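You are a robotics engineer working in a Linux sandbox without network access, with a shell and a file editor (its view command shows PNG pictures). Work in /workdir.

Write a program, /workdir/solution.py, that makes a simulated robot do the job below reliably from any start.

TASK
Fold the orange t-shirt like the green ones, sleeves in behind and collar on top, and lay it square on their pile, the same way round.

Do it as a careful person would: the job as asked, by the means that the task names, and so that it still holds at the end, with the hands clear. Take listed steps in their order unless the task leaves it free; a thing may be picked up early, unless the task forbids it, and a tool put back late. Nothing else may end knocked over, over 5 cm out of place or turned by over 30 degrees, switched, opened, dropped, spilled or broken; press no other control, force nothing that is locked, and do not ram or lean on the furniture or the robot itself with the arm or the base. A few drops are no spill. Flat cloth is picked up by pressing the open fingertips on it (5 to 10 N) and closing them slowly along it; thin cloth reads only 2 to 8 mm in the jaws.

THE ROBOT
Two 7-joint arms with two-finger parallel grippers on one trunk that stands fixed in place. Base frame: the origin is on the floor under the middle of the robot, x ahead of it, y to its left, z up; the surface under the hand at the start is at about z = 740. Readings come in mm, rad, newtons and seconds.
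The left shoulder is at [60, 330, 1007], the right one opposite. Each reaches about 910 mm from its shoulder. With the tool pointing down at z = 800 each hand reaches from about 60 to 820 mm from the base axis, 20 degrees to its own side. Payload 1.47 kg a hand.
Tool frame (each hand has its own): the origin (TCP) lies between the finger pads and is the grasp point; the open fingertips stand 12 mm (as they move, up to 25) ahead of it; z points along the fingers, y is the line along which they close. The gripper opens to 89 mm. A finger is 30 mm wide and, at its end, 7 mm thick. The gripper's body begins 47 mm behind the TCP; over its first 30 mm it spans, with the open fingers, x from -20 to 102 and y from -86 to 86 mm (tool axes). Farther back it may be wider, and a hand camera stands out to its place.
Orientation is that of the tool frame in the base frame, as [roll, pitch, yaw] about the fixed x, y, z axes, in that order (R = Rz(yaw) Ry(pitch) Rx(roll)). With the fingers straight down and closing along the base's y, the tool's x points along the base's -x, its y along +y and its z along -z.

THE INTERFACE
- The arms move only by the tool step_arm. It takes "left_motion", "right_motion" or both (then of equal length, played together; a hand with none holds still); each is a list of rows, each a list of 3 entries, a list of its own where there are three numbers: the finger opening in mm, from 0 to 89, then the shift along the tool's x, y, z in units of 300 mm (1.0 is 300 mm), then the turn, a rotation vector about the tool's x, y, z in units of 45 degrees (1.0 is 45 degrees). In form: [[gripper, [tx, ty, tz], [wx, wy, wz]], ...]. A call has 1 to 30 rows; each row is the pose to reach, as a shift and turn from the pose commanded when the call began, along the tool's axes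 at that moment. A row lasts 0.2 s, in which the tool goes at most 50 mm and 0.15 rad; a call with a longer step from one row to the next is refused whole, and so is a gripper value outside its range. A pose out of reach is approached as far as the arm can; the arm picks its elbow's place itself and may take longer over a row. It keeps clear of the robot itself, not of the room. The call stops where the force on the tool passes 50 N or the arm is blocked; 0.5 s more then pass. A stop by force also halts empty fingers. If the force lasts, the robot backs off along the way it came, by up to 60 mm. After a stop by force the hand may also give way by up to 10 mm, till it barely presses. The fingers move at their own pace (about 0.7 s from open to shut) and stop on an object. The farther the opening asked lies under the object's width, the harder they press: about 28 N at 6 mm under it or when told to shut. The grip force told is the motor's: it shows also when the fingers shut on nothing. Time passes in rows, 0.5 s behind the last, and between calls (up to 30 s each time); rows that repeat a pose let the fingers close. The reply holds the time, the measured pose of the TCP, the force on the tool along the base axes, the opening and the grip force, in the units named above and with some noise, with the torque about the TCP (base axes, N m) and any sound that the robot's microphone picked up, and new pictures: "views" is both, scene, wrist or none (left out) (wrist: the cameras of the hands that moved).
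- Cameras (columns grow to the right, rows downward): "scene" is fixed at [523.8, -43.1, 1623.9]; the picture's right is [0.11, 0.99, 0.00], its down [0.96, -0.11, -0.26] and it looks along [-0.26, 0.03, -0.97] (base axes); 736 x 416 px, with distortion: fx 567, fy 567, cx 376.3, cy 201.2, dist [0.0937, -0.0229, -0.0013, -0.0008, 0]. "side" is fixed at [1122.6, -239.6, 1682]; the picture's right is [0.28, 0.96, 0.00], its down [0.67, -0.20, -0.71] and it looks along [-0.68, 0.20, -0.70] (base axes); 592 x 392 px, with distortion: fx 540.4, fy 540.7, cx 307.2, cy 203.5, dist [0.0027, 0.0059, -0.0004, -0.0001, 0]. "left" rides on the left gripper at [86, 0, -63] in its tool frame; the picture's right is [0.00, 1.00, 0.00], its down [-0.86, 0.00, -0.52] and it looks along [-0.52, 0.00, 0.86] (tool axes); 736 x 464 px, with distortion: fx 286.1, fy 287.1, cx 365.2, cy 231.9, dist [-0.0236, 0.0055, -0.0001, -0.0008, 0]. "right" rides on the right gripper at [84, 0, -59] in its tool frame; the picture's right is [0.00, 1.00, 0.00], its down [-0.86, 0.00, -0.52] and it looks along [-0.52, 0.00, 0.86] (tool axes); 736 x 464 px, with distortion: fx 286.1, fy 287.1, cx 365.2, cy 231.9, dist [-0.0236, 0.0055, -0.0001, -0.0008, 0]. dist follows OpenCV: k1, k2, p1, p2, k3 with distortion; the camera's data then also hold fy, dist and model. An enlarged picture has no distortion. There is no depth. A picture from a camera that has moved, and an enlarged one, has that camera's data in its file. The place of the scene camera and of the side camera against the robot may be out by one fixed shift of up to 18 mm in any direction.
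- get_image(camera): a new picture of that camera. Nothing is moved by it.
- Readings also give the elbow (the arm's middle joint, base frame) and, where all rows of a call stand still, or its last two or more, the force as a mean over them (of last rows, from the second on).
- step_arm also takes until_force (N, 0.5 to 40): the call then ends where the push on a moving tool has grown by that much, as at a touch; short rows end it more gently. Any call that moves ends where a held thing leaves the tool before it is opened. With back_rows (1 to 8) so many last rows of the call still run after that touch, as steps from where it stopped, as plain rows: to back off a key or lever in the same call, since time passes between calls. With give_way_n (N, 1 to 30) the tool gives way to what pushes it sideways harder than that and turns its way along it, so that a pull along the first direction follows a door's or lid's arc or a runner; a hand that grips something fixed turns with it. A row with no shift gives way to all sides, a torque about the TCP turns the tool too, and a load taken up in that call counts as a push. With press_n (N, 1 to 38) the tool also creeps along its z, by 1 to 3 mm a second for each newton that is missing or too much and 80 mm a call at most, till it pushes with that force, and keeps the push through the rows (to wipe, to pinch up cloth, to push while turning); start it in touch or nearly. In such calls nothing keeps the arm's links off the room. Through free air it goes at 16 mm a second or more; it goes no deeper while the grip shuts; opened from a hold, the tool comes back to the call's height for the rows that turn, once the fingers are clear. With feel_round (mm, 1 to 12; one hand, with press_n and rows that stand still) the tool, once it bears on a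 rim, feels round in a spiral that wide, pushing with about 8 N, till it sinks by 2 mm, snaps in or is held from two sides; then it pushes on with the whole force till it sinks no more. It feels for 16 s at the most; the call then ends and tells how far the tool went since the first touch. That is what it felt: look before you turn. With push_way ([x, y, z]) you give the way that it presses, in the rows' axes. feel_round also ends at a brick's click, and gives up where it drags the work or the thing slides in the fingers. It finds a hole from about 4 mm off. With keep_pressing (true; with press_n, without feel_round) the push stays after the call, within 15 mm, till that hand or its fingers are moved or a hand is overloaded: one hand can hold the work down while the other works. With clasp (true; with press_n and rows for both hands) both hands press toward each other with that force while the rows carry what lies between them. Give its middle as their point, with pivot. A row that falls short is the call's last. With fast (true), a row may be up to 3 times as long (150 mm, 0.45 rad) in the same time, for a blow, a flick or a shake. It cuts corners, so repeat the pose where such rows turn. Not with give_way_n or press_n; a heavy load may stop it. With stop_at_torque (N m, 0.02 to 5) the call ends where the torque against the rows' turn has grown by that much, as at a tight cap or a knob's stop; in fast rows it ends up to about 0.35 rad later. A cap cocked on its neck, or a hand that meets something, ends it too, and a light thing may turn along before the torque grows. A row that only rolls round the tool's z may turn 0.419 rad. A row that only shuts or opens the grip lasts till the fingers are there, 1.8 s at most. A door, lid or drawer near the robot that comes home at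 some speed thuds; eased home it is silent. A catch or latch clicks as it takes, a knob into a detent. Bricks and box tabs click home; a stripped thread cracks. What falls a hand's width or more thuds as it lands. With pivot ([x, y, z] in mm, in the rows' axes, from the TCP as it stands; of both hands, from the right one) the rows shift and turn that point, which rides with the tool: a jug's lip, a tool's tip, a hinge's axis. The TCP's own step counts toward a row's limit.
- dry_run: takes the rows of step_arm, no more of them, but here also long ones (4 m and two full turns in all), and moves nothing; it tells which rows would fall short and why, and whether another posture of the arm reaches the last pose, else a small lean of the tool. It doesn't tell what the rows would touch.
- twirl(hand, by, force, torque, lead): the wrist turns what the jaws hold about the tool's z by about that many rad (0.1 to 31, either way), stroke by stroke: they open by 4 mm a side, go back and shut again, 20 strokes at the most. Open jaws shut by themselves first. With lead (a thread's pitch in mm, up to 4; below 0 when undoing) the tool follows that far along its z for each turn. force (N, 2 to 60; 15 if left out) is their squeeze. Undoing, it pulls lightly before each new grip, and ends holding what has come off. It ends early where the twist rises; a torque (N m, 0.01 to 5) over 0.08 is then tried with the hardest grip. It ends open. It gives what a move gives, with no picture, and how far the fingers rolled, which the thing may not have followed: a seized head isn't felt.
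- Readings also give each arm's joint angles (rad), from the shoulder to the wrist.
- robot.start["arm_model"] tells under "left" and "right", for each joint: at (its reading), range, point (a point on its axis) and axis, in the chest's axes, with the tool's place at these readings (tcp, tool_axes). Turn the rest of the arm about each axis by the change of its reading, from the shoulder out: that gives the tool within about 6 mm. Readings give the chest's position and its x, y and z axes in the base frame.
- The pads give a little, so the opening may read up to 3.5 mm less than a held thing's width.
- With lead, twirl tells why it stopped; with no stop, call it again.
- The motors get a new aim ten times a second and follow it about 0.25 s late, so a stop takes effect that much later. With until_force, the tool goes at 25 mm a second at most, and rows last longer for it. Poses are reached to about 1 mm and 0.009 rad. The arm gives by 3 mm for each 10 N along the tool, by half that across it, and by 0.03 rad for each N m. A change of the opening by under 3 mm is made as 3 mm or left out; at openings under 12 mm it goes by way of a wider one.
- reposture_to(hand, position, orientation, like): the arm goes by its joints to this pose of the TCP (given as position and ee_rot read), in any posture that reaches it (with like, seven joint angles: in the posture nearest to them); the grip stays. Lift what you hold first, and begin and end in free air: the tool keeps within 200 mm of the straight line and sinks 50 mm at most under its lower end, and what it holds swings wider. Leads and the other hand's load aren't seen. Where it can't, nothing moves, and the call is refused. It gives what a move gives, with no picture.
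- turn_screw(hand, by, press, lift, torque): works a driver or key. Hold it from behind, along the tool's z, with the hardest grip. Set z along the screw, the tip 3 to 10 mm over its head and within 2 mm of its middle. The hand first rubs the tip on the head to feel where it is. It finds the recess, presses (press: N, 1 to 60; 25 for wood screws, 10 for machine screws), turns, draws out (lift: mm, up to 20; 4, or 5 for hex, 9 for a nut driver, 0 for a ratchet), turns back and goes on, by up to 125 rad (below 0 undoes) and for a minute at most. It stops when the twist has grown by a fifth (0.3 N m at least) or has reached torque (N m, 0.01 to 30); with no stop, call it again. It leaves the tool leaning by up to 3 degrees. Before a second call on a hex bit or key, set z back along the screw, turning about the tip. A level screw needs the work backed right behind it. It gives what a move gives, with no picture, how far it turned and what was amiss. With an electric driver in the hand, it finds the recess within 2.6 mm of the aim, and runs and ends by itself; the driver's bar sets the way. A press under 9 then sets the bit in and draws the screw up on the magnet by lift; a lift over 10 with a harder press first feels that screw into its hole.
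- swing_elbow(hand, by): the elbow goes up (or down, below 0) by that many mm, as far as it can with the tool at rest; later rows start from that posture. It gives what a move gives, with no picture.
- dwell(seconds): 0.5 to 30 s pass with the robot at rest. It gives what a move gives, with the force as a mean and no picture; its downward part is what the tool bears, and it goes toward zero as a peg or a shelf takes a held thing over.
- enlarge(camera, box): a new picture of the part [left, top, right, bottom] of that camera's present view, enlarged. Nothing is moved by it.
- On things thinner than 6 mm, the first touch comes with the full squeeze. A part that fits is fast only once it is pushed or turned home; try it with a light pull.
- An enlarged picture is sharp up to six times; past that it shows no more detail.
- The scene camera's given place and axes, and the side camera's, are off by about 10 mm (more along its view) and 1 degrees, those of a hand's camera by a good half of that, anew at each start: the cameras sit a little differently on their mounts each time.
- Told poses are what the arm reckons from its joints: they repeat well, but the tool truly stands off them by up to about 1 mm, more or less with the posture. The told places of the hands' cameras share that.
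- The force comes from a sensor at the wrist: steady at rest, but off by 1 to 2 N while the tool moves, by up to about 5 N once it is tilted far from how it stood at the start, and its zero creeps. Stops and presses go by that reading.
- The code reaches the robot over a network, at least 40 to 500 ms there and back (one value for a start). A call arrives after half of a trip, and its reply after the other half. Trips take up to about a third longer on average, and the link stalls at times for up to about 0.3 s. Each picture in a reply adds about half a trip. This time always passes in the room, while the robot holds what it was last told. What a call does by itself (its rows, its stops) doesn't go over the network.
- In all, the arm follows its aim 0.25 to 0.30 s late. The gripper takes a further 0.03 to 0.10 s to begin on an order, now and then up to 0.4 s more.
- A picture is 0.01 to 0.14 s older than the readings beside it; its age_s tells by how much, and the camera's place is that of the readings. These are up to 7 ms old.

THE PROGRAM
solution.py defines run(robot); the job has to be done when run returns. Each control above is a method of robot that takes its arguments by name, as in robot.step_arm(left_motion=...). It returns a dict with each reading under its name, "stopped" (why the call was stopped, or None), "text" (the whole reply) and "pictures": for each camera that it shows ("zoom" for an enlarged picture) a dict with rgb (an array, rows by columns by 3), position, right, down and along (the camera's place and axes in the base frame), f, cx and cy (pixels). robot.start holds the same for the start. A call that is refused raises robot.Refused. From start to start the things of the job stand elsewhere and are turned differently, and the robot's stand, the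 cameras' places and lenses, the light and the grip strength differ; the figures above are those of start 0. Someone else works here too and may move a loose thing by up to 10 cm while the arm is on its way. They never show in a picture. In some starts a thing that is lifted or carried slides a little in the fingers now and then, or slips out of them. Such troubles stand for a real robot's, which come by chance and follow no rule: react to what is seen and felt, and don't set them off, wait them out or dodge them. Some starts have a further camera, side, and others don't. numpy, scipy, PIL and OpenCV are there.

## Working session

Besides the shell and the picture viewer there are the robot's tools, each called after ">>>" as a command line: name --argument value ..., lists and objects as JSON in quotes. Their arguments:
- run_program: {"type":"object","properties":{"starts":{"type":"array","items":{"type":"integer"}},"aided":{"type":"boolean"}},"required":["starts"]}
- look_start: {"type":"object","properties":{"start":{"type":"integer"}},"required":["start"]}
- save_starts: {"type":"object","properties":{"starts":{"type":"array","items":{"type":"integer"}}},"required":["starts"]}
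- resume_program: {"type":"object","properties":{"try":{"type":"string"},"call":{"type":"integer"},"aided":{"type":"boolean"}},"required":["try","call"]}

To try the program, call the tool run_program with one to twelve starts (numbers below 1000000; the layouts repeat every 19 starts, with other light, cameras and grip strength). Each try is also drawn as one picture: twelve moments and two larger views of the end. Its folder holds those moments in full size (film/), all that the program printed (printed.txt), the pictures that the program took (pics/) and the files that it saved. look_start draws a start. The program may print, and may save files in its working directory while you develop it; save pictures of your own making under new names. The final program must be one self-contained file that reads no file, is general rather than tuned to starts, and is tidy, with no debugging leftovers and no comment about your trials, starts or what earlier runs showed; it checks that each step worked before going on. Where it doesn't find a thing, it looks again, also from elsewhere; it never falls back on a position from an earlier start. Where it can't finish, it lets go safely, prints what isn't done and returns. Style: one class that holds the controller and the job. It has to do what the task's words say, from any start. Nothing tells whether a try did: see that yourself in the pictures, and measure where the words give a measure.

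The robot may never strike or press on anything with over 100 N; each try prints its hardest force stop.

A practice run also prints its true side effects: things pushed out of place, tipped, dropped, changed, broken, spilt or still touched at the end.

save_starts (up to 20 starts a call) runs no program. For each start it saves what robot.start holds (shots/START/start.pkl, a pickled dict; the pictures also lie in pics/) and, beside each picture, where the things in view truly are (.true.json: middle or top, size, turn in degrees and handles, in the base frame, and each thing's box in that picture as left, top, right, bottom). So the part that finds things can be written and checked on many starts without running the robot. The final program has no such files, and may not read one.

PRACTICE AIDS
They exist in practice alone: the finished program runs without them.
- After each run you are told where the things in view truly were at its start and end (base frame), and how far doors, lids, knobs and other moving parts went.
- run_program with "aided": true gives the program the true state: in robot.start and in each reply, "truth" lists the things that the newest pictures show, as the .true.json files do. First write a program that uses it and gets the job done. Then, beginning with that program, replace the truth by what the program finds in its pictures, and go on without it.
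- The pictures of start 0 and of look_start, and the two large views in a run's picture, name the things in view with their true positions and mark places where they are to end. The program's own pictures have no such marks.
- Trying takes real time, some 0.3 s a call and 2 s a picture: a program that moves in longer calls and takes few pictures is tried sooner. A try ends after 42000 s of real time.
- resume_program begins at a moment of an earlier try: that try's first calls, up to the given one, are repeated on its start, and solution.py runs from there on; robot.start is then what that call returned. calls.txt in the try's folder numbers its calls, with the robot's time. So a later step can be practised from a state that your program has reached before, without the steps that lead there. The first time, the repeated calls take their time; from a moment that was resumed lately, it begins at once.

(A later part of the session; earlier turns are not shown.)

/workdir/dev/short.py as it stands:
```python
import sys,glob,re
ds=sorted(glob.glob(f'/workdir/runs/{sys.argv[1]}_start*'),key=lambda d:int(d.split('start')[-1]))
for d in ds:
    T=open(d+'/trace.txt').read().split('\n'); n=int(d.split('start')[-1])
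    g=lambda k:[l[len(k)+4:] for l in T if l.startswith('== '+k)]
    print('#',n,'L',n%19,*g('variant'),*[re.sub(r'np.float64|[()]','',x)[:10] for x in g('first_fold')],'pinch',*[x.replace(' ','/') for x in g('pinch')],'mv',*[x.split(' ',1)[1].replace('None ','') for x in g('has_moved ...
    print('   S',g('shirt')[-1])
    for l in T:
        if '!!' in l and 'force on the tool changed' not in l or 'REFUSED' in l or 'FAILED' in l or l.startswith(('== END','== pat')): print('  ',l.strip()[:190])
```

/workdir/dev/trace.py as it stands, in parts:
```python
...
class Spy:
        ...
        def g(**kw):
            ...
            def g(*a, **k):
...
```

```bash
cd /workdir && python3 dev/short.py 018 | sed 's/ tilt .*//; s/np.float64//g' | cut -c1-190; cat dev/trace.py; cat dev/t2.py
```

```text
# 11405 L 5 6 1, 45.0 pinch 4.5/3.8 4.8/3.8 4.5/6.4 mv 726 1.0 784 0.75 889 0.8 562 0.2
   S [232.  27.   6.] 94/-90 89/-85 86/-83 88/-82 u -4..447 own 3,30|2,-19|344,52|335,-65 neck [433.  -0.] top 764
   == END  84/-87 85/-85 100/-85 109/-83 108/-84 104/-85 u -5..229 own 193,103|160,-5|156,47|165,13 neck [216.   9.] top 837
   == pat (1, (139.73976611043577), (94.51462961394546))
   == END  84/-87 84/-86 90/-85 97/-82 88/-85 83/-86 u -5..230 own 192,85|160,-5|156,46|165,12 neck [216.   9.] top 837
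   == END before 837.0
   == END after 829.0
   == END  82/-88 83/-87 90/-86 97/-84 90/-85 84/-85 u -9..230 own 190,86|162,-9|157,45|166,11 neck [218.   8.] top 829
# 11415 L 15 6 1, 45.0 pinch 4.4/3.9 4.4/3.9 6.0/6.0 mv 705 1.0 837 0.74 935 0.91 150 1.0
   S [236.  19.   6.] 91/-94 88/-85 87/-84 88/-83 u -1..449 own 1,21|4,-31|343,66|341,8 neck [432.  -3.] top 763
   !! 68 left hand out of reach, approached as far as the arm can: row 3 (row 3: the arm would meet the other arm; short by 13.0 mm and 0.0 rad)
   == FAILED move 68
   !! 69 left hand out of reach, approached as far as the arm can: row 1 (row 1: the arm would meet the other arm; short by 24.0 mm and 0.0 rad)
   == FAILED move 69
   == END  80/-87 81/-91 85/-94 91/-95 92/-97 90/-99 u -8..228 own 168,33|177,-30|175,32|158,-0 neck [216.  -9.] top 820
   == END before 820.0
   == END after 815.0
   == END  78/-88 81/-91 84/-94 91/-95 93/-98 91/-99 u -10..229 own 171,35|181,-32|176,32|159,-1 neck [216.  -9.] top 815
# 13306 L 6 7 1, 45.0 pinch 4.8/4.8 4.8/4.4 6.8/7.2 mv 706 1.0 724 0.68 882 0.84 192 1.0
   S [238.  16.  10.] 90/-93 87/-87 85/-84 88/-82 u -2..446 own 4,24|5,-23|344,41|343,60 neck [435.  -0.] top 769
   == END  86/-90 87/-97 89/-105 94/-116 91/-108 90/-84 u -6..231 own 181,45|185,-93|148,33|153,50 neck [220.  -5.] top 820
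   == pat (-1, (150.28679042363999), (-94.83001410641619))
   == END  86/-90 87/-98 88/-100 94/-100 92/-87 90/-83 u -7..230 own 181,45|185,-84|148,33|153,50 neck [220.  -5.] top 820
   == END before 820.0
   == END after 819.0
   == END  85/-91 87/-99 89/-103 94/-103 91/-88 90/-83 u -9..231 own 181,45|186,-86|147,37|153,50 neck [221.  -5.] top 819
# 13308 L 8 7 -1, 45.0 pinch 4.8/4.8 5.6/4.8 7.6/7.6 mv 804 0.76 686 1.0 835 0.8 186 1.0
   S [223. -46.   6.] 90/-88 86/-86 87/-85 90/-84 u -3..446 own 4,39|2,-18|347,74|341,-36 neck [433.   2.] top 763
   == END  82/-89 84/-90 89/-93 94/-98 97/-100 99/-101 u -6..229 own 161,35|192,-37|165,29|168,-41 neck [221.   1.] top 818
   == END before 818.0
   == END after 817.0
   == END  81/-89 83/-90 89/-93 94/-98 98/-99 99/-101 u -8..230 own 162,35|194,-37|166,28|169,-41 neck [222.   2.] top 817
# 15201 L 1 0 -1, 45.0 pinch 4.7/4.3 4.7/4.3 6.8/7.1 mv [277.2  98.7   6.9] 417 0.16 744 0.65 674 1.0 934 0.95 152 0.91
   S [284.  40.   7.] 93/-92 92/-86 89/-84 91/-84 u -4..444 own 1,45|-0,-25|337,-10|331,10 neck [427.   4.] top 770
   == FAILED hover 23
   == FAILED fold_side 23
   == END  86/-86 87/-91 92/-94 95/-99 96/-98 93/-96 u -4..227 own 172,20|178,-41|159,15|147,30 neck [214.   5.] top 827
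# 17102 L 2 1 -1, 45.0 pinch 4.8/4.4 5.6/5.2 6.4/6.4 mv 853 0.76 677 1.0 1017 0.75 79 0.0
   S [255.   5.  -6.] 84/-87 86/-84 86/-85 88/-83 u -3..446 own 8,20|5,-18|355,-3|345,-48 neck [434.  -4.] top 765
   == END true pile [ 277.3 -460.8   12.7]
   == END  66/-84 69/-83 81/-82 82/-83 84/-82 62/-81 u -2..230 own 162,36|190,-40|142,18|182,-6 neck [221.  -4.] top 820
# 19004 L 4 2 1, 45.0 pinch 4.5/5.6 4.9/4.9 6.6/8.0 mv 725 1.0 685 0.68 873 0.82 [ 295.3 -394.7  -13.5] 292 0.13
   S [241.  53.   6.] 94/-95 90/-86 88/-83 90/-81 u -4..449 own -0,24|5,-30|343,51|344,-71 neck [433.  -0.] top 763
   == END true pile [ 294.8 -397.   -12.6]
   == END  86/-88 89/-90 99/-92 110/-95 112/-95 105/-96 u -3..232 own 195,50|180,-33|159,48|166,-7 neck [222.  -7.] top 820
   == pat (1, (166.4065798783112), (95.20398529060688))
   == END  86/-89 88/-90 97/-93 97/-95 109/-96 99/-96 u -4..232 own 195,49|180,-33|159,48|166,-7 neck [222.  -7.] top 822
   == pat (1, (169.9324438183403), (95.20398529060688))
   == END  86/-89 88/-90 97/-93 98/-95 108/-96 100/-96 u -4..232 own 195,49|180,-33|159,48|166,-7 neck [221.  -7.] top 822
# 20907 L 7 3 -1, 45.0 pinch 4.3/5.5 5.9/6.6 6.2/7.4 6.6/8.2 3.9/6.6 mv 859 0.73 670 0.97 559 1.0 560 1.0 558 1.0
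   S [ 261. -106.   16.] 117/-35 112/-52 91/-84 82/-71 u -15..464 own 40,119|-10,-30|335,-84|330,-57 neck [437.  -9.] top 770
   == FAILED move 31
   == FAILED carry 31
   == FAILED carry 32
   == FAILED fold_side 36
# 22807 L 7 4 -1, 45.0 pinch 4.8/4.4 4.8/4.8 2.0/6.5 mv 643 1.0 657 1.0 1028 0.86
   S [224. -17.  -0.] 84/-95 34/-81 76/-90 -12/-89 u -3..429 own 2,31|1,-26|335,65|337,-8 neck [407. -69.] top 789
   == FAILED move 47
   == FAILED carry 47
   == FAILED carry 48
   == FAILED fold_side 52
   == FAILED move 68
   == FAILED carry 68
# 24707 L 7 5 -1, 45.0 pinch 4.8/4.5 4.5/4.8 6.4/8.1 mv 853 0.76 675 1.0 912 0.82
   S [239. -26.   4.] 90/-86 85/-86 82/-83 83/-84 u -4..446 own 1,26|5,-10|346,78|343,-56 neck [433.  -2.] top 765
   == FAILED move 67
   == FAILED carry 67
   !! 68 stopped in row 9 (left hand): the held thing left the tool; the commanded pose is now the measured one

import time, os, builtins
np.set_printoptions(precision=1, suppress=True, linewidth=220)
def log(*a):
    with open('trace.txt', 'a') as f: builtins.print(*a, file=f)
class Spy:
    def __init__(s, robot): s.r = robot; s.t0 = time.time(); s.truth = {}; s.n = 0; s.start = robot.start; s.Refused = robot.Refused
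    def __getattr__(s, k):
        f = getattr(s.r, k)
        def g(**kw):
            try: r = f(**kw)
            except s.r.Refused as e:
                log('   REFUSED', k, e); raise
            s.n += 1
            for t in (r.get('truth') or []):
                s.truth[t['name'][:6] + ('' if 'orange' in t['name'] else str(t['centre'][2] > 765))] = t
            if 'left_position' in r:
                log(f"  {s.n:3d} {k[:6]} t={r['clock']} real={time.time()-s.t0:.0f}", *[f"| {h[0]} {np.round(r[h+'_position']).astype(int)} F{np.round(r[h+'_contact_force']).astype(int)} w{r[h+'_gripper_width']} g{r[h+'_gripper_force']:.0f} q{np.array(r[h+'_joint angles'])}" for h in SIDE])
                for l in r['text'].split('\n'):
                    if not l.startswith(('left_', 'right_', 'clock', 'chest')) and 'joints allow' not in l: log('     !!', s.n, l)
            return r
        return g
def prof(p, us):
    out = []
    for u in us:
        q = p[np.abs(p[:, 0] - u) < 6, 1]
        out.append(f"{q.max():.0f}/{q.min():.0f}" if len(q) else "-")
    return ' '.join(out) + f' u {p[:, 0].min():.0f}..{p[:, 0].max():.0f}'
def traced(s):
    for name in ('survey_shirt', 'survey_pile', 'fold_line', 'first_fold', 'fold_side', 'relocate', 'stack', 'measure_stacked', 'calibrate', 'register', 'easiest', 'has_moved', 'pinch', 'carry', 'pat', 'hover', 'move', 'travel'):
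        def wrap(f, name=name):
            def g(*a, **k):
                r = f(*a, **k)
                if name in ('move', 'travel', 'carry', 'hover', 'pinch', 'fold_side', 'stack'):
                    if not r and 'until_force' not in k: log('== FAILED', name, s.robot.n)
                    if name == 'pinch': log('== pinch', s.state['left_gripper_width'], s.state['right_gripper_width'])
                elif name == 'easiest':
                    if np.size(r) > 1: log('== tilt', a[0], r)
                elif name == 'pat': log('== pat', a)
                elif name == 'has_moved':
                    seen = s.on_plane(s.last_view, a[3]); seen = to_frame(a[1], seen[np.linalg.norm(seen - s.pose('right')[0][:2], axis=1) < 330])
                    log('== has_moved', a[0], r, len(seen), round(np.mean(cKDTree(a[2]).query(seen)[0] < 10), 2) if len(seen) else '')
                elif name not in ('measure_stacked', 'survey_pile', 'relocate', 'survey_shirt'): log('==', name, r)
                if name == 'calibrate': log('   mount', np.degrees(s.mount[:3]), s.mount[3:])
                if name == 'survey_pile': log('   pile', s.pile, round(s.pile_length, 1), round(s.pile_width, 1), round(s.pile_top, 1))
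                if name in ('survey_shirt', 'relocate', 'measure_stacked'):
                    t = s.robot.truth.get('orange'); end = name == 'measure_stacked'; fr = s.pile if end else s.shirt
                    txt = prof(r, (25, 60, 100, 140, 170, 195)) if end else prof(s.outline, (20, 200, 340, 400))
                    if t: txt += ' own ' + '|'.join(f'{u:.0f},{v:.0f}' for u, v in to_frame(fr, np.array(t['own_corners'])[:, :2])) + f" neck {to_frame(fr, t['neck'][:2]).round()} top {t['top_z']:.0f}"
                    log('== END' if end else '== shirt', fr.round() if not end else '', txt)
                return r
            return g
        setattr(s, name, wrap(getattr(s, name)))
    view = s.view
    def keep(*a, **k):
        s.last_view = view(*a, **k); return s.last_view
    s.view = keep
    return s
def portrait(s):
    s.travel('right', hand_pose(s.pile, 115, -230, s.pile_top + 90, 90, 28)); s.robot.get_image(camera='right')
    s.travel('right', hand_pose(s.pile, 265, 0, s.pile_top + 130, 180, 0, -5)); s.robot.get_image(camera='right')
def start_number():
    import re
    return int(re.findall(r'start(\d+)', os.getcwd())[-1])
def run(robot):
    s = traced(ShirtFolder(Spy(robot)))
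    s.run()
    portrait(s)
```

```bash
cd /workdir && grep -n -A14 -E '^ +6[4] ' runs/018_start11415/trace.txt | cut -c1-260 | head -40; echo; for s in 11415 22807 24707 20907 17102; do echo == $s; cat runs/018_start$s/printed.txt | tail -3; done
```

```text
== 11415
The orange shirt lies folded on the pile.
== 22807
Stopped: the shirt did not get to the pile in both hands. Not done: lay it square on the pile.
== 24707
Stopped: the shirt did not get to the pile in both hands. Not done: lay it square on the pile.
== 20907
Stopped: a side of the shirt does not stay folded in. Not done: fold in the second side, lay it square on the pile.
== 17102
The orange shirt lies folded on the pile.
```

```bash
cd /workdir && ls runs/018_start22807 runs/018_start22807/film; ls runs/018_start22807/pics | head -40; cat dev/m.py; cat dev/layouts.py | head -30
```

```text
runs/018_start22807:
calls.txt
film
film.png
pics
printed.txt
solution.py
trace.txt

runs/018_start22807/film:
00_0s.png
01_8s.png
02_17s.png
03_35s.png
04_48s.png
05_61s.png
06_75s.png
07_91s.png
08_103s.png
09_119s.png
10_144s.png
11_157s.png
000_left.json
000_left.png
000_right.json
000_right.png
000_scene.json
000_scene.png
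000_side.json
000_side.png
002_scene.json
002_scene.png
003_right.json
003_right.png
005_right.json
005_right.png
008_right.json
008_right.png
010_right.json
010_right.png
011_scene.json
011_scene.png
012_right.json
012_right.png
015_right.json
015_right.png
017_right.json
017_right.png
025_right.json
025_right.png
029_right.json
029_right.png
045_right.json
045_right.png
047_right.json
047_right.png
051_right.json
051_right.png
069_right.json
069_right.png
072_right.json
072_right.png
import sys,cv2,numpy as np,glob
# usage: m.py out cols w files...
out,cols,w=sys.argv[1],int(sys.argv[2]),int(sys.argv[3]); fs=sys.argv[4:]
h=int(w*0.63); ims=[]
for f in fs:
    im=cv2.imread(f); s=min(w/im.shape[1],h/im.shape[0]); im=cv2.resize(im,None,fx=s,fy=s,interpolation=cv2.INTER_AREA)
    c=np.zeros((h,w,3),np.uint8); c[:im.shape[0],:im.shape[1]]=im[:h,:w]
    p=f.split('/'); lab=(p[1] if len(p)>2 else '')+' '+p[-1][:-4]
    cv2.putText(c,lab,(4,16),0,0.5,(0,0,0),3);cv2.putText(c,lab,(4,16),0,0.5,(0,255,255),1); ims.append(c)
while len(ims)%cols: ims.append(np.zeros_like(ims[0]))
cv2.imwrite(out,np.vstack([np.hstack(ims[i:i+cols]) for i in range(0,len(ims),cols)]))
import json,glob,numpy as np,pickle
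L={}
for i in range(19):
    T={}
    for f in glob.glob(f'/workdir/shots/{i}/pics/*.true.json'):
        for t in json.load(open(f))['things']:
            k=t['name'] if 'orange' in t['name'] else ('top' if t['centre'][2]>762 else 'low') if 'green' in t['name'] else t['name']
            T[k]=t
    s=T['orange t-shirt']; c=np.array(s['own_corners']); o=(c[0]+c[1])/2; d=np.array(s['neck'])-o
    p=T.get('top')
    L[i]=dict(o=o[:2],yaw=np.degrees(np.arctan2(d[1],d[0])),pc=np.array(p['centre'][:2]),pyaw=p['yaw']+90,size=p['size'],len=np.linalg.norm(d),w=np.linalg.norm(c[0]-c[1]),names=list(T))
if __name__=='__main__':
    for i,l in L.items():
        a=np.radians(l['yaw']); R=np.array([[np.cos(a),np.sin(a)],[-np.sin(a),np.cos(a)]])
        b=np.radians(l['pyaw']); Q=np.array([[np.cos(b),-np.sin(b)],[np.sin(b),np.cos(b)]])
        cs=[R@(l['pc']+Q@[u,v]-l['o']) for u,v in [(-115,95),(115,95)]]
        print(i,l['o'],round(l['yaw'],1),l['pc'],l['pyaw'],l['size'],round(l['len']),round(l['w']),'pile left corners in shirt frame',np.round(cs).tolist(),len(l['names']))
```

```bash
cd /workdir && grep -n -E '^ +(6[3-9]|7[0-4]) ' runs/018_start11415/trace.txt | cut -c1-280; python3 dev/layouts.py; grep -E 'pile |tilt' runs/018_start11415/trace.txt
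```

```text
78:   63 step_a t=150.8 real=852 | l [ 389 -361 1048] F[ 0  1 -1] w5.2 g28 q[ 0.9  0.8  0.7  0.9 -1.1  1.2  0.5] | r [ 446 -437 1055] F[0 0 0] w5.2 g28 q[-0.2  0.  -0.5  1.9  0.5  1.7  0.2]
81:   65 step_a t=153.0 real=885 | l [ 468 -300 1042] F[ 0  1 -1] w4.7 g28 q[ 0.9  0.7  0.5  1.1 -1.2  1.1  0.5] | r [ 527 -379 1041] F[0 0 0] w4.7 g29 q[-0.1  0.1 -0.4  1.9  0.8  1.6  0. ]
82:   66 step_a t=157.3 real=937 | l [ 298 -393  825] F[ 2 -1  0] w4.7 g27 q[ 0.8  1.   0.7  1.3 -1.2  0.6  1.1] | r [ 384 -518  825] F[-1  1  1] w4.7 g28 q[-0.2  0.4 -0.5  2.1  0.4  1.3 -0.1]
83:   67 step_a t=158.6 real=950 | l [ 298 -393  825] F[ 1  1 -1] w29.6 g0 q[ 0.8  1.   0.7  1.3 -1.2  0.6  1.1] | r [ 384 -518  825] F[0 0 1] w29.6 g0 q[-0.2  0.4 -0.5  2.1  0.4  1.3 -0.1]
84:   68 step_a t=159.8 real=960 | l [ 292 -390  848] F[0 1 0] w29.6 g0 q[ 0.8  0.9  0.7  1.3 -1.2  0.7  1.1] | r [ 386 -528  862] F[0 0 0] w29.6 g0 q[-0.2  0.3 -0.5  2.   0.4  1.4 -0.1]
87:   69 step_a t=160.7 real=960 | l [ 292 -390  852] F[ 0  0 -1] w29.6 g0 q[ 0.8  0.9  0.7  1.3 -1.2  0.7  1. ] | r [ 386 -527  861] F[0 0 0] w29.6 g0 q[-0.2  0.3 -0.5  2.   0.4  1.4 -0.1]
90:   70 step_a t=161.8 real=961 | l [ 291 -390  852] F[ 0  1 -1] w29.6 g0 q[ 0.8  0.9  0.7  1.3 -1.2  0.7  1. ] | r [ 386 -528  930] F[0 0 0] w29.6 g0 q[-0.2  0.2 -0.5  1.9  0.3  1.6  0. ]
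91:   71 step_a t=163.1 real=962 | l [ 291 -390  852] F[ 0  0 -1] w88.9 g0 q[ 0.8  0.9  0.7  1.3 -1.2  0.7  1. ] | r [ 386 -528  930] F[0 0 0] w88.4 g0 q[-0.2  0.2 -0.5  1.9  0.3  1.6  0. ]
92:   72 repost t=166.5 real=964 | l [ 400  430 1045] F[0 0 0] w88.9 g0 q[-0.6 -0.4  0.2  2.2  0.1  1.3 -1.2] | r [ 386 -528  930] F[0 0 0] w88.9 g0 q[-0.2  0.2 -0.5  1.9  0.3  1.6  0. ]
93:   73 repost t=169.9 real=966 | l [ 400  430 1045] F[ 0  0 -1] w88.9 g0 q[-0.6 -0.4  0.2  2.2  0.1  1.3 -1.2] | r [ 418 -460 1063] F[0 0 0] w88.9 g0 q[-0.8 -0.2  0.2  2.   0.3  1.5 -2.2]
0 [263.5 -55.5] 2.2 [ 347. -464.] 1.0 [189.0, 229.0, 21.0] 435 333 pile left corners in shirt frame [[-45.0, -314.0], [185.0, -319.0]] 3
1 [277.  96.] 7.0 [ 430. -374.] -19.0 [189.0, 229.0, 21.0] 434 332 pile left corners in shirt frame [[33.0, -349.0], [240.0, -450.0]] 3
2 [267.5  54.5] -6.0 [ 386. -438.] 11.0 [189.0, 229.0, 21.0] 435 333 pile left corners in shirt frame [[32.0, -420.0], [252.0, -353.0]] 3
3 [229.  -72.5] 2.4 [ 417. -433.] -19.0 [189.0, 229.0, 21.0] 434 333 pile left corners in shirt frame [[100.0, -238.0], [314.0, -322.0]] 3
4 [248.5  -1.5] 6.8 [ 405. -422.] -14.0 [189.0, 229.0, 21.0] 435 333 pile left corners in shirt frame [[32.0, -306.0], [247.0, -388.0]] 3
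5 [239.  -22.5] 5.7 [ 442. -404.] -14.0 [189.0, 229.0, 21.0] 434 333 pile left corners in shirt frame [[88.0, -272.0], [304.0, -349.0]] 3
6 [253. -35.] 10.1 [ 376. -467.] 3.0 [189.0, 229.0, 21.0] 435 333 pile left corners in shirt frame [[-57.0, -338.0], [171.0, -367.0]] 3
7 [239.   29.5] 3.0 [ 387. -375.] 10.0 [189.0, 229.0, 21.0] 435 333 pile left corners in shirt frame [[1.0, -331.0], [229.0, -303.0]] 3
8 [223.    8.5] 6.0 [ 445. -378.] -26.0 [189.0, 229.0, 21.0] 434 333 pile left corners in shirt frame [[133.0, -266.0], [328.0, -388.0]] 3
9 [252. 147.] 4.2 [ 433. -343.] -19.0 [189.0, 229.0, 21.0] 434 333 pile left corners in shirt frame [[76.0, -369.0], [288.0, -460.0]] 2
10 [273.5  79. ] -1.5 [ 344. -434.] -1.0 [189.0, 229.0, 21.0] 435 332 pile left corners in shirt frame [[-32.0, -417.0], [198.0, -415.0]] 3
11 [251.5  64.5] -5.2 [ 400. -414.] -26.0 [189.0, 229.0, 21.0] 434 332 pile left corners in shirt frame [[118.0, -333.0], [333.0, -415.0]] 3
12 [294.5  79. ] 15.2 [ 383. -262.] -11.0 [189.0, 229.0, 21.0] 435 334 pile left corners in shirt frame [[-65.0, -216.0], [141.0, -318.0]] 3
13 [319.5  52. ] 7.1 [ 542. -356.] 17.0 [189.0, 229.0, 21.0] 434 333 pile left corners in shirt frame [[40.0, -359.0], [267.0, -319.0]] 3
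14 [263.5  21.5] 10.8 [ 403. -360.] -11.0 [189.0, 229.0, 21.0] 434 333 pile left corners in shirt frame [[-6.0, -270.0], [207.0, -355.0]] 3
15 [242.  -34.5] 5.7 [ 418. -399.] 36.0 [189.0, 229.0, 21.0] 434 333 pile left corners in shirt frame [[-9.0, -356.0], [190.0, -240.0]] 3
16 [261.  -81.5] 6.3 [ 375. -366.] 0.0 [189.0, 229.0, 21.0] 435 333 pile left corners in shirt frame [[-22.0, -188.0], [207.0, -213.0]] 3
17 [265.   56.5] -6.3 [ 392. -405.] 11.0 [189.0, 229.0, 21.0] 435 333 pile left corners in shirt frame [[39.0, -388.0], [258.0, -320.0]] 3
18 [251.   47.5] -0.7 [ 401. -374.] -9.0 [189.0, 229.0, 21.0] 434 333 pile left corners in shirt frame [[55.0, -309.0], [283.0, -342.0]] 3
   pile [ 327.1 -465.    36.4] 223.8 180.2 780.0
   pile [ 327.6 -465.3   36.5] 223.6 180.1 780.1
== tilt left (35, 0)
== tilt right (35, 0)
== tilt left (35, 0)
== tilt right (35, 0)
   pile [ 327.6 -465.4   36.4] 223.7 180.5 780.1
== tilt left (33.0, 40)
== tilt left (33.0, 0)
== tilt right (33.0, 40)
== tilt right (33.0, 10)
```

```bash
cd /workdir && for s in 11405 11415 13306 13308; do ls runs/018_start$s/pics/*_right.png | tail -2; done | tr '\n' ' ' > /tmp/l.txt; python3 dev/m.py viz/a.png 4 460 $(cat /tmp/l.txt)
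```

```text
(no output)
```

View /workdir/viz/a.png

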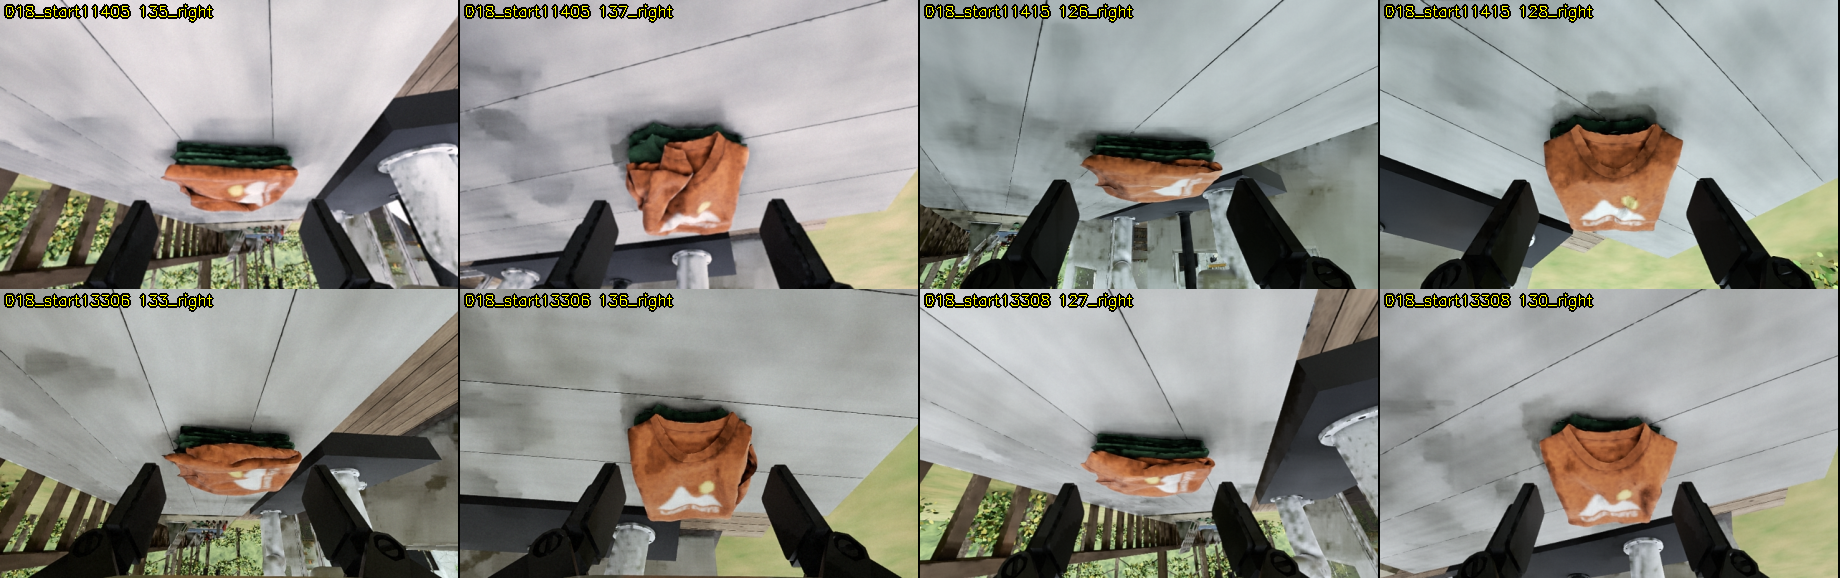

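```bash
cd /workdir && ls runs/018_start11405/pics/*_right.png | xargs -n1 basename | tr '\n' ' '; cat runs/018_start11405/printed.txt; grep -E '^ +(5[89]|6[0-9]|7[0-9]|8[0-3]) ' runs/018_start11405/trace.txt | sed 's/ q\[[^]]*\]//g' | cut -c1-200; python3 dev/m.py viz/a.png 3 600 runs/018_start11405/film/0[6-9]*.png runs/018_start11405/film/1*.png
```

```text
000_right.png 003_right.png 005_right.png 008_right.png 010_right.png 012_right.png 015_right.png 017_right.png 026_right.png 030_right.png 046_right.png 048_right.png 052_right.png 068_right.png 070_right.png 073_right.png 077_right.png 086_right.png 096_right.png 104_right.png 109_right.png 111_right.png 129_right.png 131_right.png 133_right.png 135_right.png 137_right.png The orange shirt lies folded on the pile.
   58 repost t=126.8 real=515 | l [431 180 924] F[0 0 0] w89.0 g0 | r [456 -78 923] F[0 0 0] w89.0 g0
   60 step_a t=128.6 real=518 | l [437 120 843] F[0 0 1] w44.5 g0 | r [450 -17 844] F[0 0 0] w43.5 g0
   61 step_a t=129.8 real=523 | l [437 120 774] F[0 0 1] w44.5 g0 | r [450 -18 774] F[0 0 1] w43.5 g0
   62 step_a t=138.6 real=660 | l [438 117 772] F[0 1 7] w4.5 g28 | r [451 -14 772] F[-1 -1  7] w6.4 g14
   63 step_a t=139.9 real=682 | l [436 120 810] F[ 0 -1  0] w3.8 g28 | r [450 -19 809] F[0 1 0] w6.1 g13
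   64 step_a t=143.2 real=728 | l [ 433   95 1056] F[0 4 0] w3.8 g28 | r [ 442    6 1057] F[ 0 -4  0] w5.1 g28
   65 step_a t=148.1 real=793 | l [ 452 -358 1048] F[0 0 0] w3.5 g28 | r [ 432 -449 1056] F[0 0 0] w4.8 g28
   67 step_a t=151.0 real=839 | l [ 544 -379 1036] F[0 0 0] w3.5 g28 | r [ 526 -473 1038] F[0 0 0] w4.8 g28
   68 step_a t=155.4 real=901 | l [ 366 -310  826] F[-1 -1  1] w3.5 g28 | r [ 332 -455  826] F[1 2 0] w4.8 g28
   69 step_a t=156.8 real=915 | l [ 366 -310  825] F[0 0 0] w29.4 g0 | r [ 332 -456  826] F[0 0 0] w29.4 g0
   70 step_a t=159.5 real=928 | l [ 383 -282  951] F[0 1 1] w29.4 g0 | r [ 336 -486  951] F[1 0 0] w29.4 g0
   71 step_a t=160.8 real=928 | l [ 383 -282  952] F[0 0 0] w89.0 g0 | r [ 335 -486  951] F[0 0 0] w89.0 g0
   72 repost t=162.9 real=930 | l [ 400  430 1044] F[0 0 0] w89.0 g0 | r [ 336 -485  951] F[0 0 0] w89.0 g0
   73 repost t=167.1 real=932 | l [ 400  430 1044] F[0 0 0] w89.0 g0 | r [ 443 -466 1063] F[0 0 0] w89.0 g0
   75 repost t=169.9 real=934 | l [ 400  430 1044] F[0 0 0] w89.0 g0 | r [ 506 -253  934] F[0 0 0] w89.0 g0
   76 step_a t=171.6 real=935 | l [ 400  430 1044] F[0 0 0] w89.0 g0 | r [ 506 -254  811] F[0 0 0] w49.9 g0
   77 step_a t=173.8 real=944 | l [ 400  430 1044] F[0 0 0] w89.0 g0 | r [ 491 -319  812] F[0 0 0] w49.9 g0
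   78 step_a t=176.3 real=954 | l [ 400  430 1044] F[0 0 0] w89.0 g0 | r [ 507 -252  935] F[0 0 0] w49.9 g0
   79 step_a t=177.6 real=955 | l [ 400  430 1044] F[0 0 0] w89.0 g0 | r [ 507 -253  935] F[0 0 0] w89.0 g0
   80 repost t=179.9 real=956 | l [ 400  430 1044] F[0 0 0] w89.0 g0 | r [ 442 -466 1063] F[0 0 0] w89.0 g0
   82 repost t=181.2 real=957 | l [ 400  430 1044] F[0 0 0] w89.0 g0 | r [ 443 -466 1063] F[0 0 0] w89.0 g0
   83 repost t=185.1 real=959 | l [ 400  430 1044] F[0 0 0] w89.0 g0 | r [ 400 -430 1045] F[0 0 1] w89.0 g0
```

View /workdir/viz/a.png

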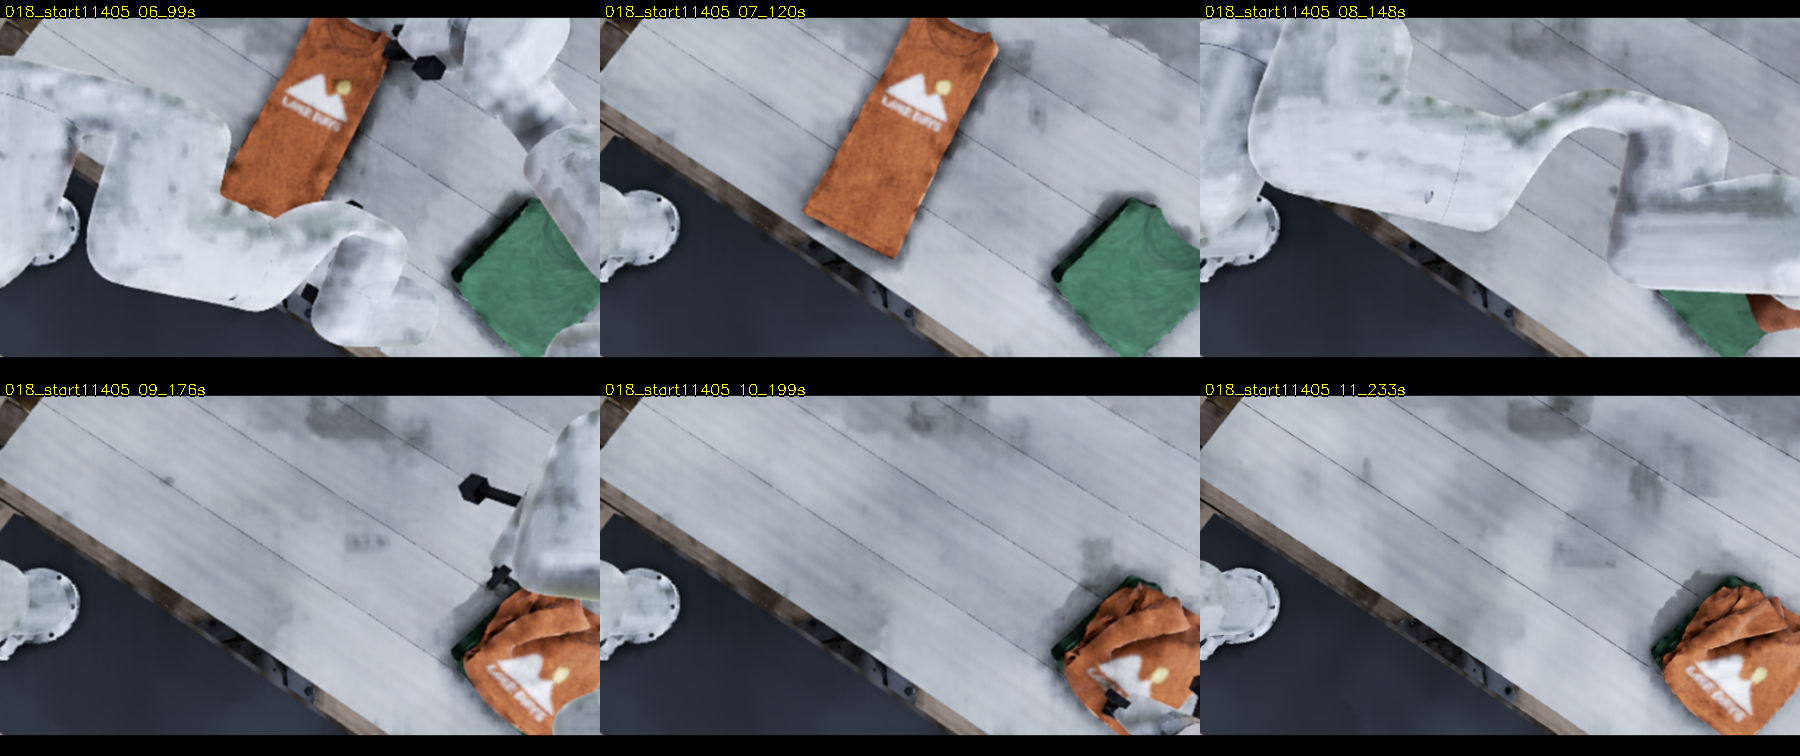

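```bash
cd /workdir && d=runs/018_start11405/pics; ls $d | grep png | sed -n 14,26p | tr '\n' ' '; python3 dev/m.py viz/a.png 3 620 $d/068_right.png $d/070_right.png $d/073_right.png $d/077_right.png $d/086_right.png $d/096_right.png; grep -h '== pinch' runs/01[4-8]_start*/trace.txt | awk '{print $3, $4}' | head -0; for d in runs/01[5-8]_start*; do echo -n "${d#runs/} "; grep '== pinch' $d/trace.txt | tail -1 | cut -d' ' -f3,4 | tr '\n' ' '; grep '== END ' $d/trace.txt | grep -o 'top [0-9]*' | head -1; echo; done | grep . | column -c 200
```

```text
026_right.png 030_right.png 046_right.png 048_right.png 052_right.png 068_right.png 070_right.png 073_right.png 077_right.png 086_right.png 096_right.png 104_right.png 109_right.png bash: column: command not found
```

View /workdir/viz/a.png

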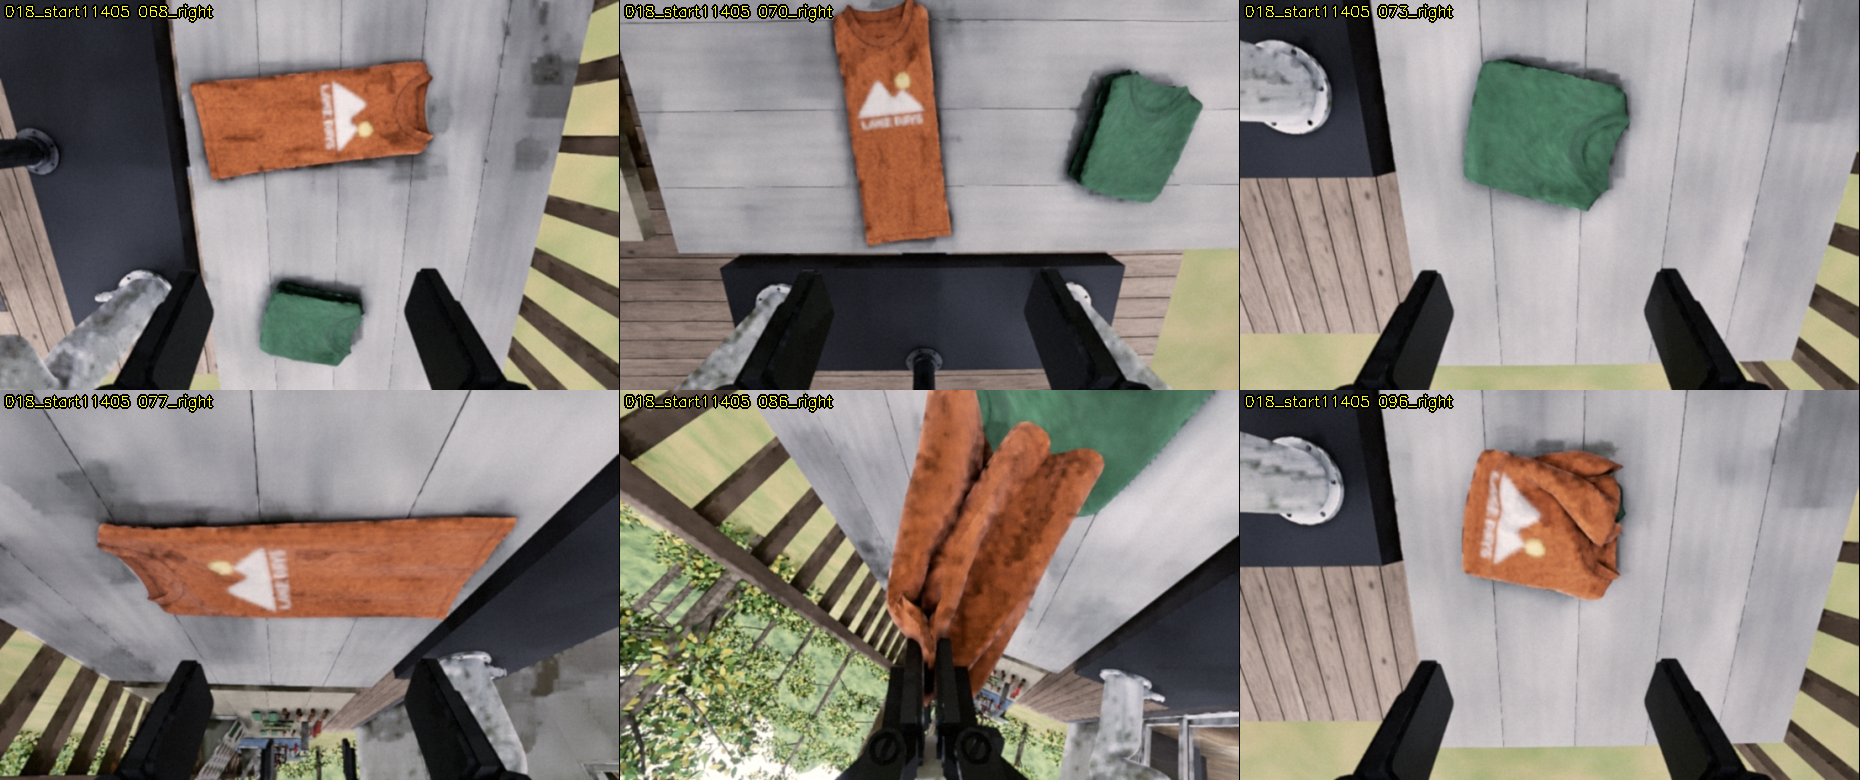

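```bash
cd /workdir && for d in runs/01[2-8]_start*; do [ -f $d/trace.txt ] || continue; n=${d##*start}; echo -n "${d#runs/} L$((n%19)) ff=$(grep -o 'first_fold ([-0-9]*' $d/trace.txt | cut -d'(' -f2) p="; grep '== pinch' $d/trace.txt | tail -1 | cut -d' ' -f3,4 | tr '\n' ' '; grep '== END ' $d/trace.txt | grep -o 'top [0-9]*' | head -1 | tr '\n' ' '; echo; done | paste - - - 
```

```text
013_start19 L0 ff=1 p=	013_start22 L3 ff=1 p=	013_start26 L7 ff=-1 p=
013_start28 L9 ff=-1 p=	013_start31 L12 ff=1 p=	013_start32 L13 ff=-1 p=
013_start34 L15 ff=1 p=	013_start35 L16 ff=1 p=	014_start102 L7 ff=-1 p=
014_start121 L7 ff=-1 p=	014_start140 L7 ff=-1 p=	014_start159 L7 ff=-1 p=
014_start178 L7 ff=-1 p=	014_start197 L7 ff=-1 p=	014_start216 L7 ff=-1 p=
014_start235 L7 ff=-1 p=	014_start254 L7 ff=-1 p=	014_start45 L7 ff=-1 p=
014_start64 L7 ff=-1 p=	014_start83 L7 ff=-1 p=	015_start273 L7 ff=-1 p=
015_start292 L7 ff=-1 p=	015_start311 L7 ff=-1 p=	015_start330 L7 ff=-1 p=
015_start349 L7 ff=-1 p=	015_start368 L7 ff=-1 p=	015_start387 L7 ff=-1 p=
015_start406 L7 ff=-1 p=	015_start425 L7 ff=-1 p=	015_start444 L7 ff=-1 p=
015_start463 L7 ff=-1 p=	015_start482 L7 ff=-1 p=	016_start1000 L12 ff=1 p=6.4 6.4 
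016_start1001 L13 ff=-1 p=6.7 6.7 	016_start1002 L14 ff=-1 p=6.5 4.9 	016_start1003 L15 ff=1 p=7.2 6.8 
016_start1004 L16 ff=1 p=6.3 6.9 	016_start1006 L18 ff=-1 p=6.0 6.8 	016_start1007 L0 ff=1 p=6.8 7.6 
016_start1010 L3 ff=1 p=7.2 6.8 	016_start1015 L8 ff=1 p=6.4 6.7 	016_start1016 L9 ff=-1 p=6.8 6.4 
016_start1017 L10 ff=-1 p=6.5 6.1 	016_start1018 L11 ff=-1 p=6.1 7.0 	017_start1903 L3 ff=1 p=7.7 8.0 top 826 
017_start1909 L9 ff=-1 p=6.5 7.6 top 817 	017_start1912 L12 ff=-1 p=7.6 7.6 top 825 	017_start3803 L3 ff=1 p=7.7 8.0 top 823 
017_start3809 L9 ff=-1 p=6.4 7.2 top 818 	017_start3812 L12 ff=-1 p=6.5 6.8 top 822 	017_start5703 L3 ff=1 p=7.5 6.8 top 820 
017_start5709 L9 ff=-1 p=6.0 6.9 top 817 	017_start5712 L12 ff=-1 p=6.7 7.7 top 816 	017_start7603 L3 ff=1 p=7.6 8.0 top 821 
017_start7609 L9 ff=-1 p=4.8 6.8 top 821 	017_start7612 L12 ff=-1 p=6.4 8.1 top 821 	018_start11405 L5 ff=1 p=4.5 6.4 top 837 
018_start11415 L15 ff=1 p=6.0 6.0 top 820 	018_start13306 L6 ff=1 p=6.8 7.2 top 820 	018_start13308 L8 ff=-1 p=7.6 7.6 top 818 
018_start15201 L1 ff=-1 p=6.8 7.1 top 827 	018_start17102 L2 ff=-1 p=6.4 6.4 top 820 	018_start19004 L4 ff=1 p=6.6 8.0 top 820 
018_start20907 L7 ff=-1 p=3.9 6.6 	018_start22807 L7 ff=-1 p=2.0 6.5 	018_start24707 L7 ff=-1 p=6.4 8.1 
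```

```bash
cd /workdir && cat > dev/pinches.py <<'E'
import glob,re,sys
for d in sorted(glob.glob('runs/*_start*')):
    try: T=open(d+'/trace.txt').read().split('\n')
    except: continue
    rows=[]
    for l in T:
        m=re.match(r'\s+(\d+) step_a t=([\d.]+).*?\| l \[(.*?)\] F\[(.*?)\] w([\d.]+) g(\d+).*?\| r \[(.*?)\] F\[(.*?)\] w([\d.]+) g(\d+)',l)
        if m: rows.append((int(m[1]),float(m[2]),float(m[5]),float(m[9]),m[3].split(),m[7].split(),m[4].split(),m[8].split()))
    out=[]
    for i in range(1,len(rows)):
        a,b=rows[i-1],rows[i]
        if max(a[2],a[3])>38 and max(a[2],a[3])<70 and b[2]<12 and b[3]<12:
            c=rows[min(i+2,len(rows)-1)]
            out.append(f"[{b[0]}] {a[2]:.0f}/{a[3]:.0f}->{b[2]}/{b[3]} z{b[4][2]}/{b[5][2]} ->{c[2]}/{c[3]}")
    if out and d[5:8]>=sys.argv[1]: print(d[5:],*out)
E
python3 dev/pinches.py 010 | cut -c1-220
```

```text
013_start19 [55] 44/44->7.5/7.1 z772/772 ->7.1/6.8
013_start22 [57] 44/44->7.5/8.1 z772/771 ->6.9/7.2
013_start26 [57] 44/44->7.3/7.3 z772/773 ->6.6/6.6
013_start28 [57] 45/44->7.6/7.6 z772/772 ->6.3/7.3
013_start31 [57] 44/44->6.8/6.8 z773/772 ->6.8/6.5
013_start32 [57] 44/44->8.2/6.8 z772/772 ->7.1/6.5
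013_start34 [57] 44/44->7.6/8.0 z772/772 ->6.8/6.8
013_start35 [55] 44/44->7.6/6.8 z772/771 ->6.4/6.4
014_start102 [58] 44/44->7.6/8.0 z772/771 ->7.2/7.2
014_start121 [56] 44/44->6.3/4.9 z770/772 ->5.9/4.5
014_start140 [56] 44/44->6.5/4.4 z771/772 ->5.2/3.9
014_start159 [58] 44/44->6.0/6.5 z771/771 ->4.8/6.0
014_start178 [56] 44/44->7.1/6.3 z772/771 ->6.7/6.1
014_start197 [58] 44/44->5.2/6.5 z771/771 ->5.2/5.9
014_start216 [58] 44/44->6.4/6.8 z770/772 ->6.0/6.4
014_start235 [56] 44/44->7.7/6.8 z771/771 ->7.7/6.4
014_start254 [58] 44/44->6.1/6.1 z770/771 ->6.1/5.1
014_start45 [58] 44/44->6.4/8.0 z772/772 ->6.0/7.6
014_start64 [58] 44/44->8.1/8.4 z771/772 ->7.6/6.8
014_start83 [58] 44/44->6.4/8.0 z772/772 ->6.4/7.6
015_start273 [58] 44/44->6.8/6.8 z772/772 ->6.5/6.5
015_start292 [58] 44/44->6.7/6.3 z771/771 ->6.1/6.1
015_start311 [58] 44/44->7.2/6.4 z771/772 ->6.4/6.4
015_start330 [58] 44/44->5.6/6.6 z771/771 ->5.6/6.3
015_start349 [58] 44/44->7.1/6.0 z772/771 ->6.4/4.8
015_start368 [58] 44/44->7.1/6.9 z771/772 ->6.4/6.4
015_start387 [58] 44/44->6.8/7.2 z771/772 ->6.0/6.8
015_start406 [56] 44/44->6.3/4.8 z772/771 ->6.0/4.8
015_start425 [58] 44/44->7.6/6.4 z771/772 ->7.6/6.0
015_start444 [58] 44/44->5.9/6.3 z769/770 ->5.9/4.4
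015_start463 [58] 44/44->6.4/4.4 z770/770 ->5.9/4.0
015_start482 [58] 44/44->7.3/7.7 z770/770 ->6.8/7.3
016_start1000 [60] 44/44->4.8/4.8 z773/772 ->43.5/43.5 [63] 44/44->6.9/8.4 z772/772 ->6.9/6.9 [83] 44/44->6.4/6.4 z773/771 ->6.0/4.8
016_start1001 [60] 44/44->6.7/6.7 z772/772 ->4.8/6.0
016_start1002 [60] 44/44->6.5/4.9 z771/772 ->6.5/44.0 [63] 6/44->6.5/4.9 z771/772 ->6.5/43.5 [66] 6/44->6.5/4.9 z771/772 ->5.1/4.9
016_start1003 [60] 44/44->5.0/6.8 z772/772 ->43.6/6.8 [63] 44/7->7.2/6.8 z772/772 ->7.2/6.5
016_start1004 [60] 44/44->6.3/6.9 z772/773 ->6.0/6.3
016_start1006 [62] 44/44->6.0/6.8 z772/772 ->5.2/6.4
016_start1007 [82] 44/44->6.8/7.6 z772/772 ->6.0/6.4
016_start1010 [62] 44/44->7.2/6.8 z772/772 ->6.8/6.5
016_start1015 [62] 44/44->6.4/6.7 z772/773 ->6.1/6.4
016_start1016 [60] 44/44->6.8/6.4 z771/772 ->4.8/6.0
016_start1017 [62] 44/44->6.5/6.1 z771/772 ->4.8/5.1
016_start1018 [60] 44/44->6.1/7.0 z771/772 ->5.1/6.7
017_start1903 [60] 44/44->7.7/8.0 z772/772 ->7.0/7.7
017_start1909 [62] 44/44->6.5/7.6 z771/772 ->4.9/6.8
017_start1912 [62] 44/45->7.6/7.6 z771/772 ->6.9/6.3
017_start3803 [62] 44/44->7.7/8.0 z772/772 ->7.1/7.7
017_start3809 [62] 44/44->6.4/7.2 z772/772 ->6.1/6.7
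017_start3812 [60] 44/44->6.5/6.8 z771/772 ->5.1/6.1
017_start5703 [60] 44/44->7.5/6.8 z772/772 ->6.5/6.8
017_start5709 [60] 44/44->6.0/6.9 z771/772 ->6.0/6.4
017_start5712 [60] 44/44->6.7/7.7 z773/772 ->6.0/6.7
017_start7603 [62] 44/44->7.6/8.0 z773/773 ->6.9/7.1
017_start7609 [62] 44/44->4.8/6.8 z772/772 ->4.4/6.5
017_start7612 [62] 44/44->6.4/8.1 z772/772 ->6.1/6.7
018_start11405 [62] 44/44->4.5/6.4 z772/772 ->3.8/5.1
018_start11415 [60] 44/44->6.0/6.0 z772/772 ->5.2/5.2
018_start13306 [62] 44/44->6.8/7.2 z772/772 ->6.4/6.8
018_start13308 [62] 44/44->7.6/7.6 z771/772 ->6.8/7.2
018_start15201 [68] 44/44->6.8/7.1 z771/772 ->5.9/6.8
018_start17102 [62] 44/44->6.4/6.4 z772/772 ->6.4/4.4
018_start19004 [60] 44/44->6.6/8.0 z772/772 ->6.3/7.3
018_start20907 [31] 40/3->0.0/3.1 z849/847 ->19.9/20.3
018_start22807 [47] 40/4->0.0/4.4 z904/906 ->20.1/20.4 [65] 44/44->2.0/6.5 z768/773 ->2.0/4.4
018_start24707 [62] 44/44->6.4/8.1 z772/771 ->6.4/7.6 [67] 40/8->0.3/7.6 z905/904 ->40.0/39.5
```

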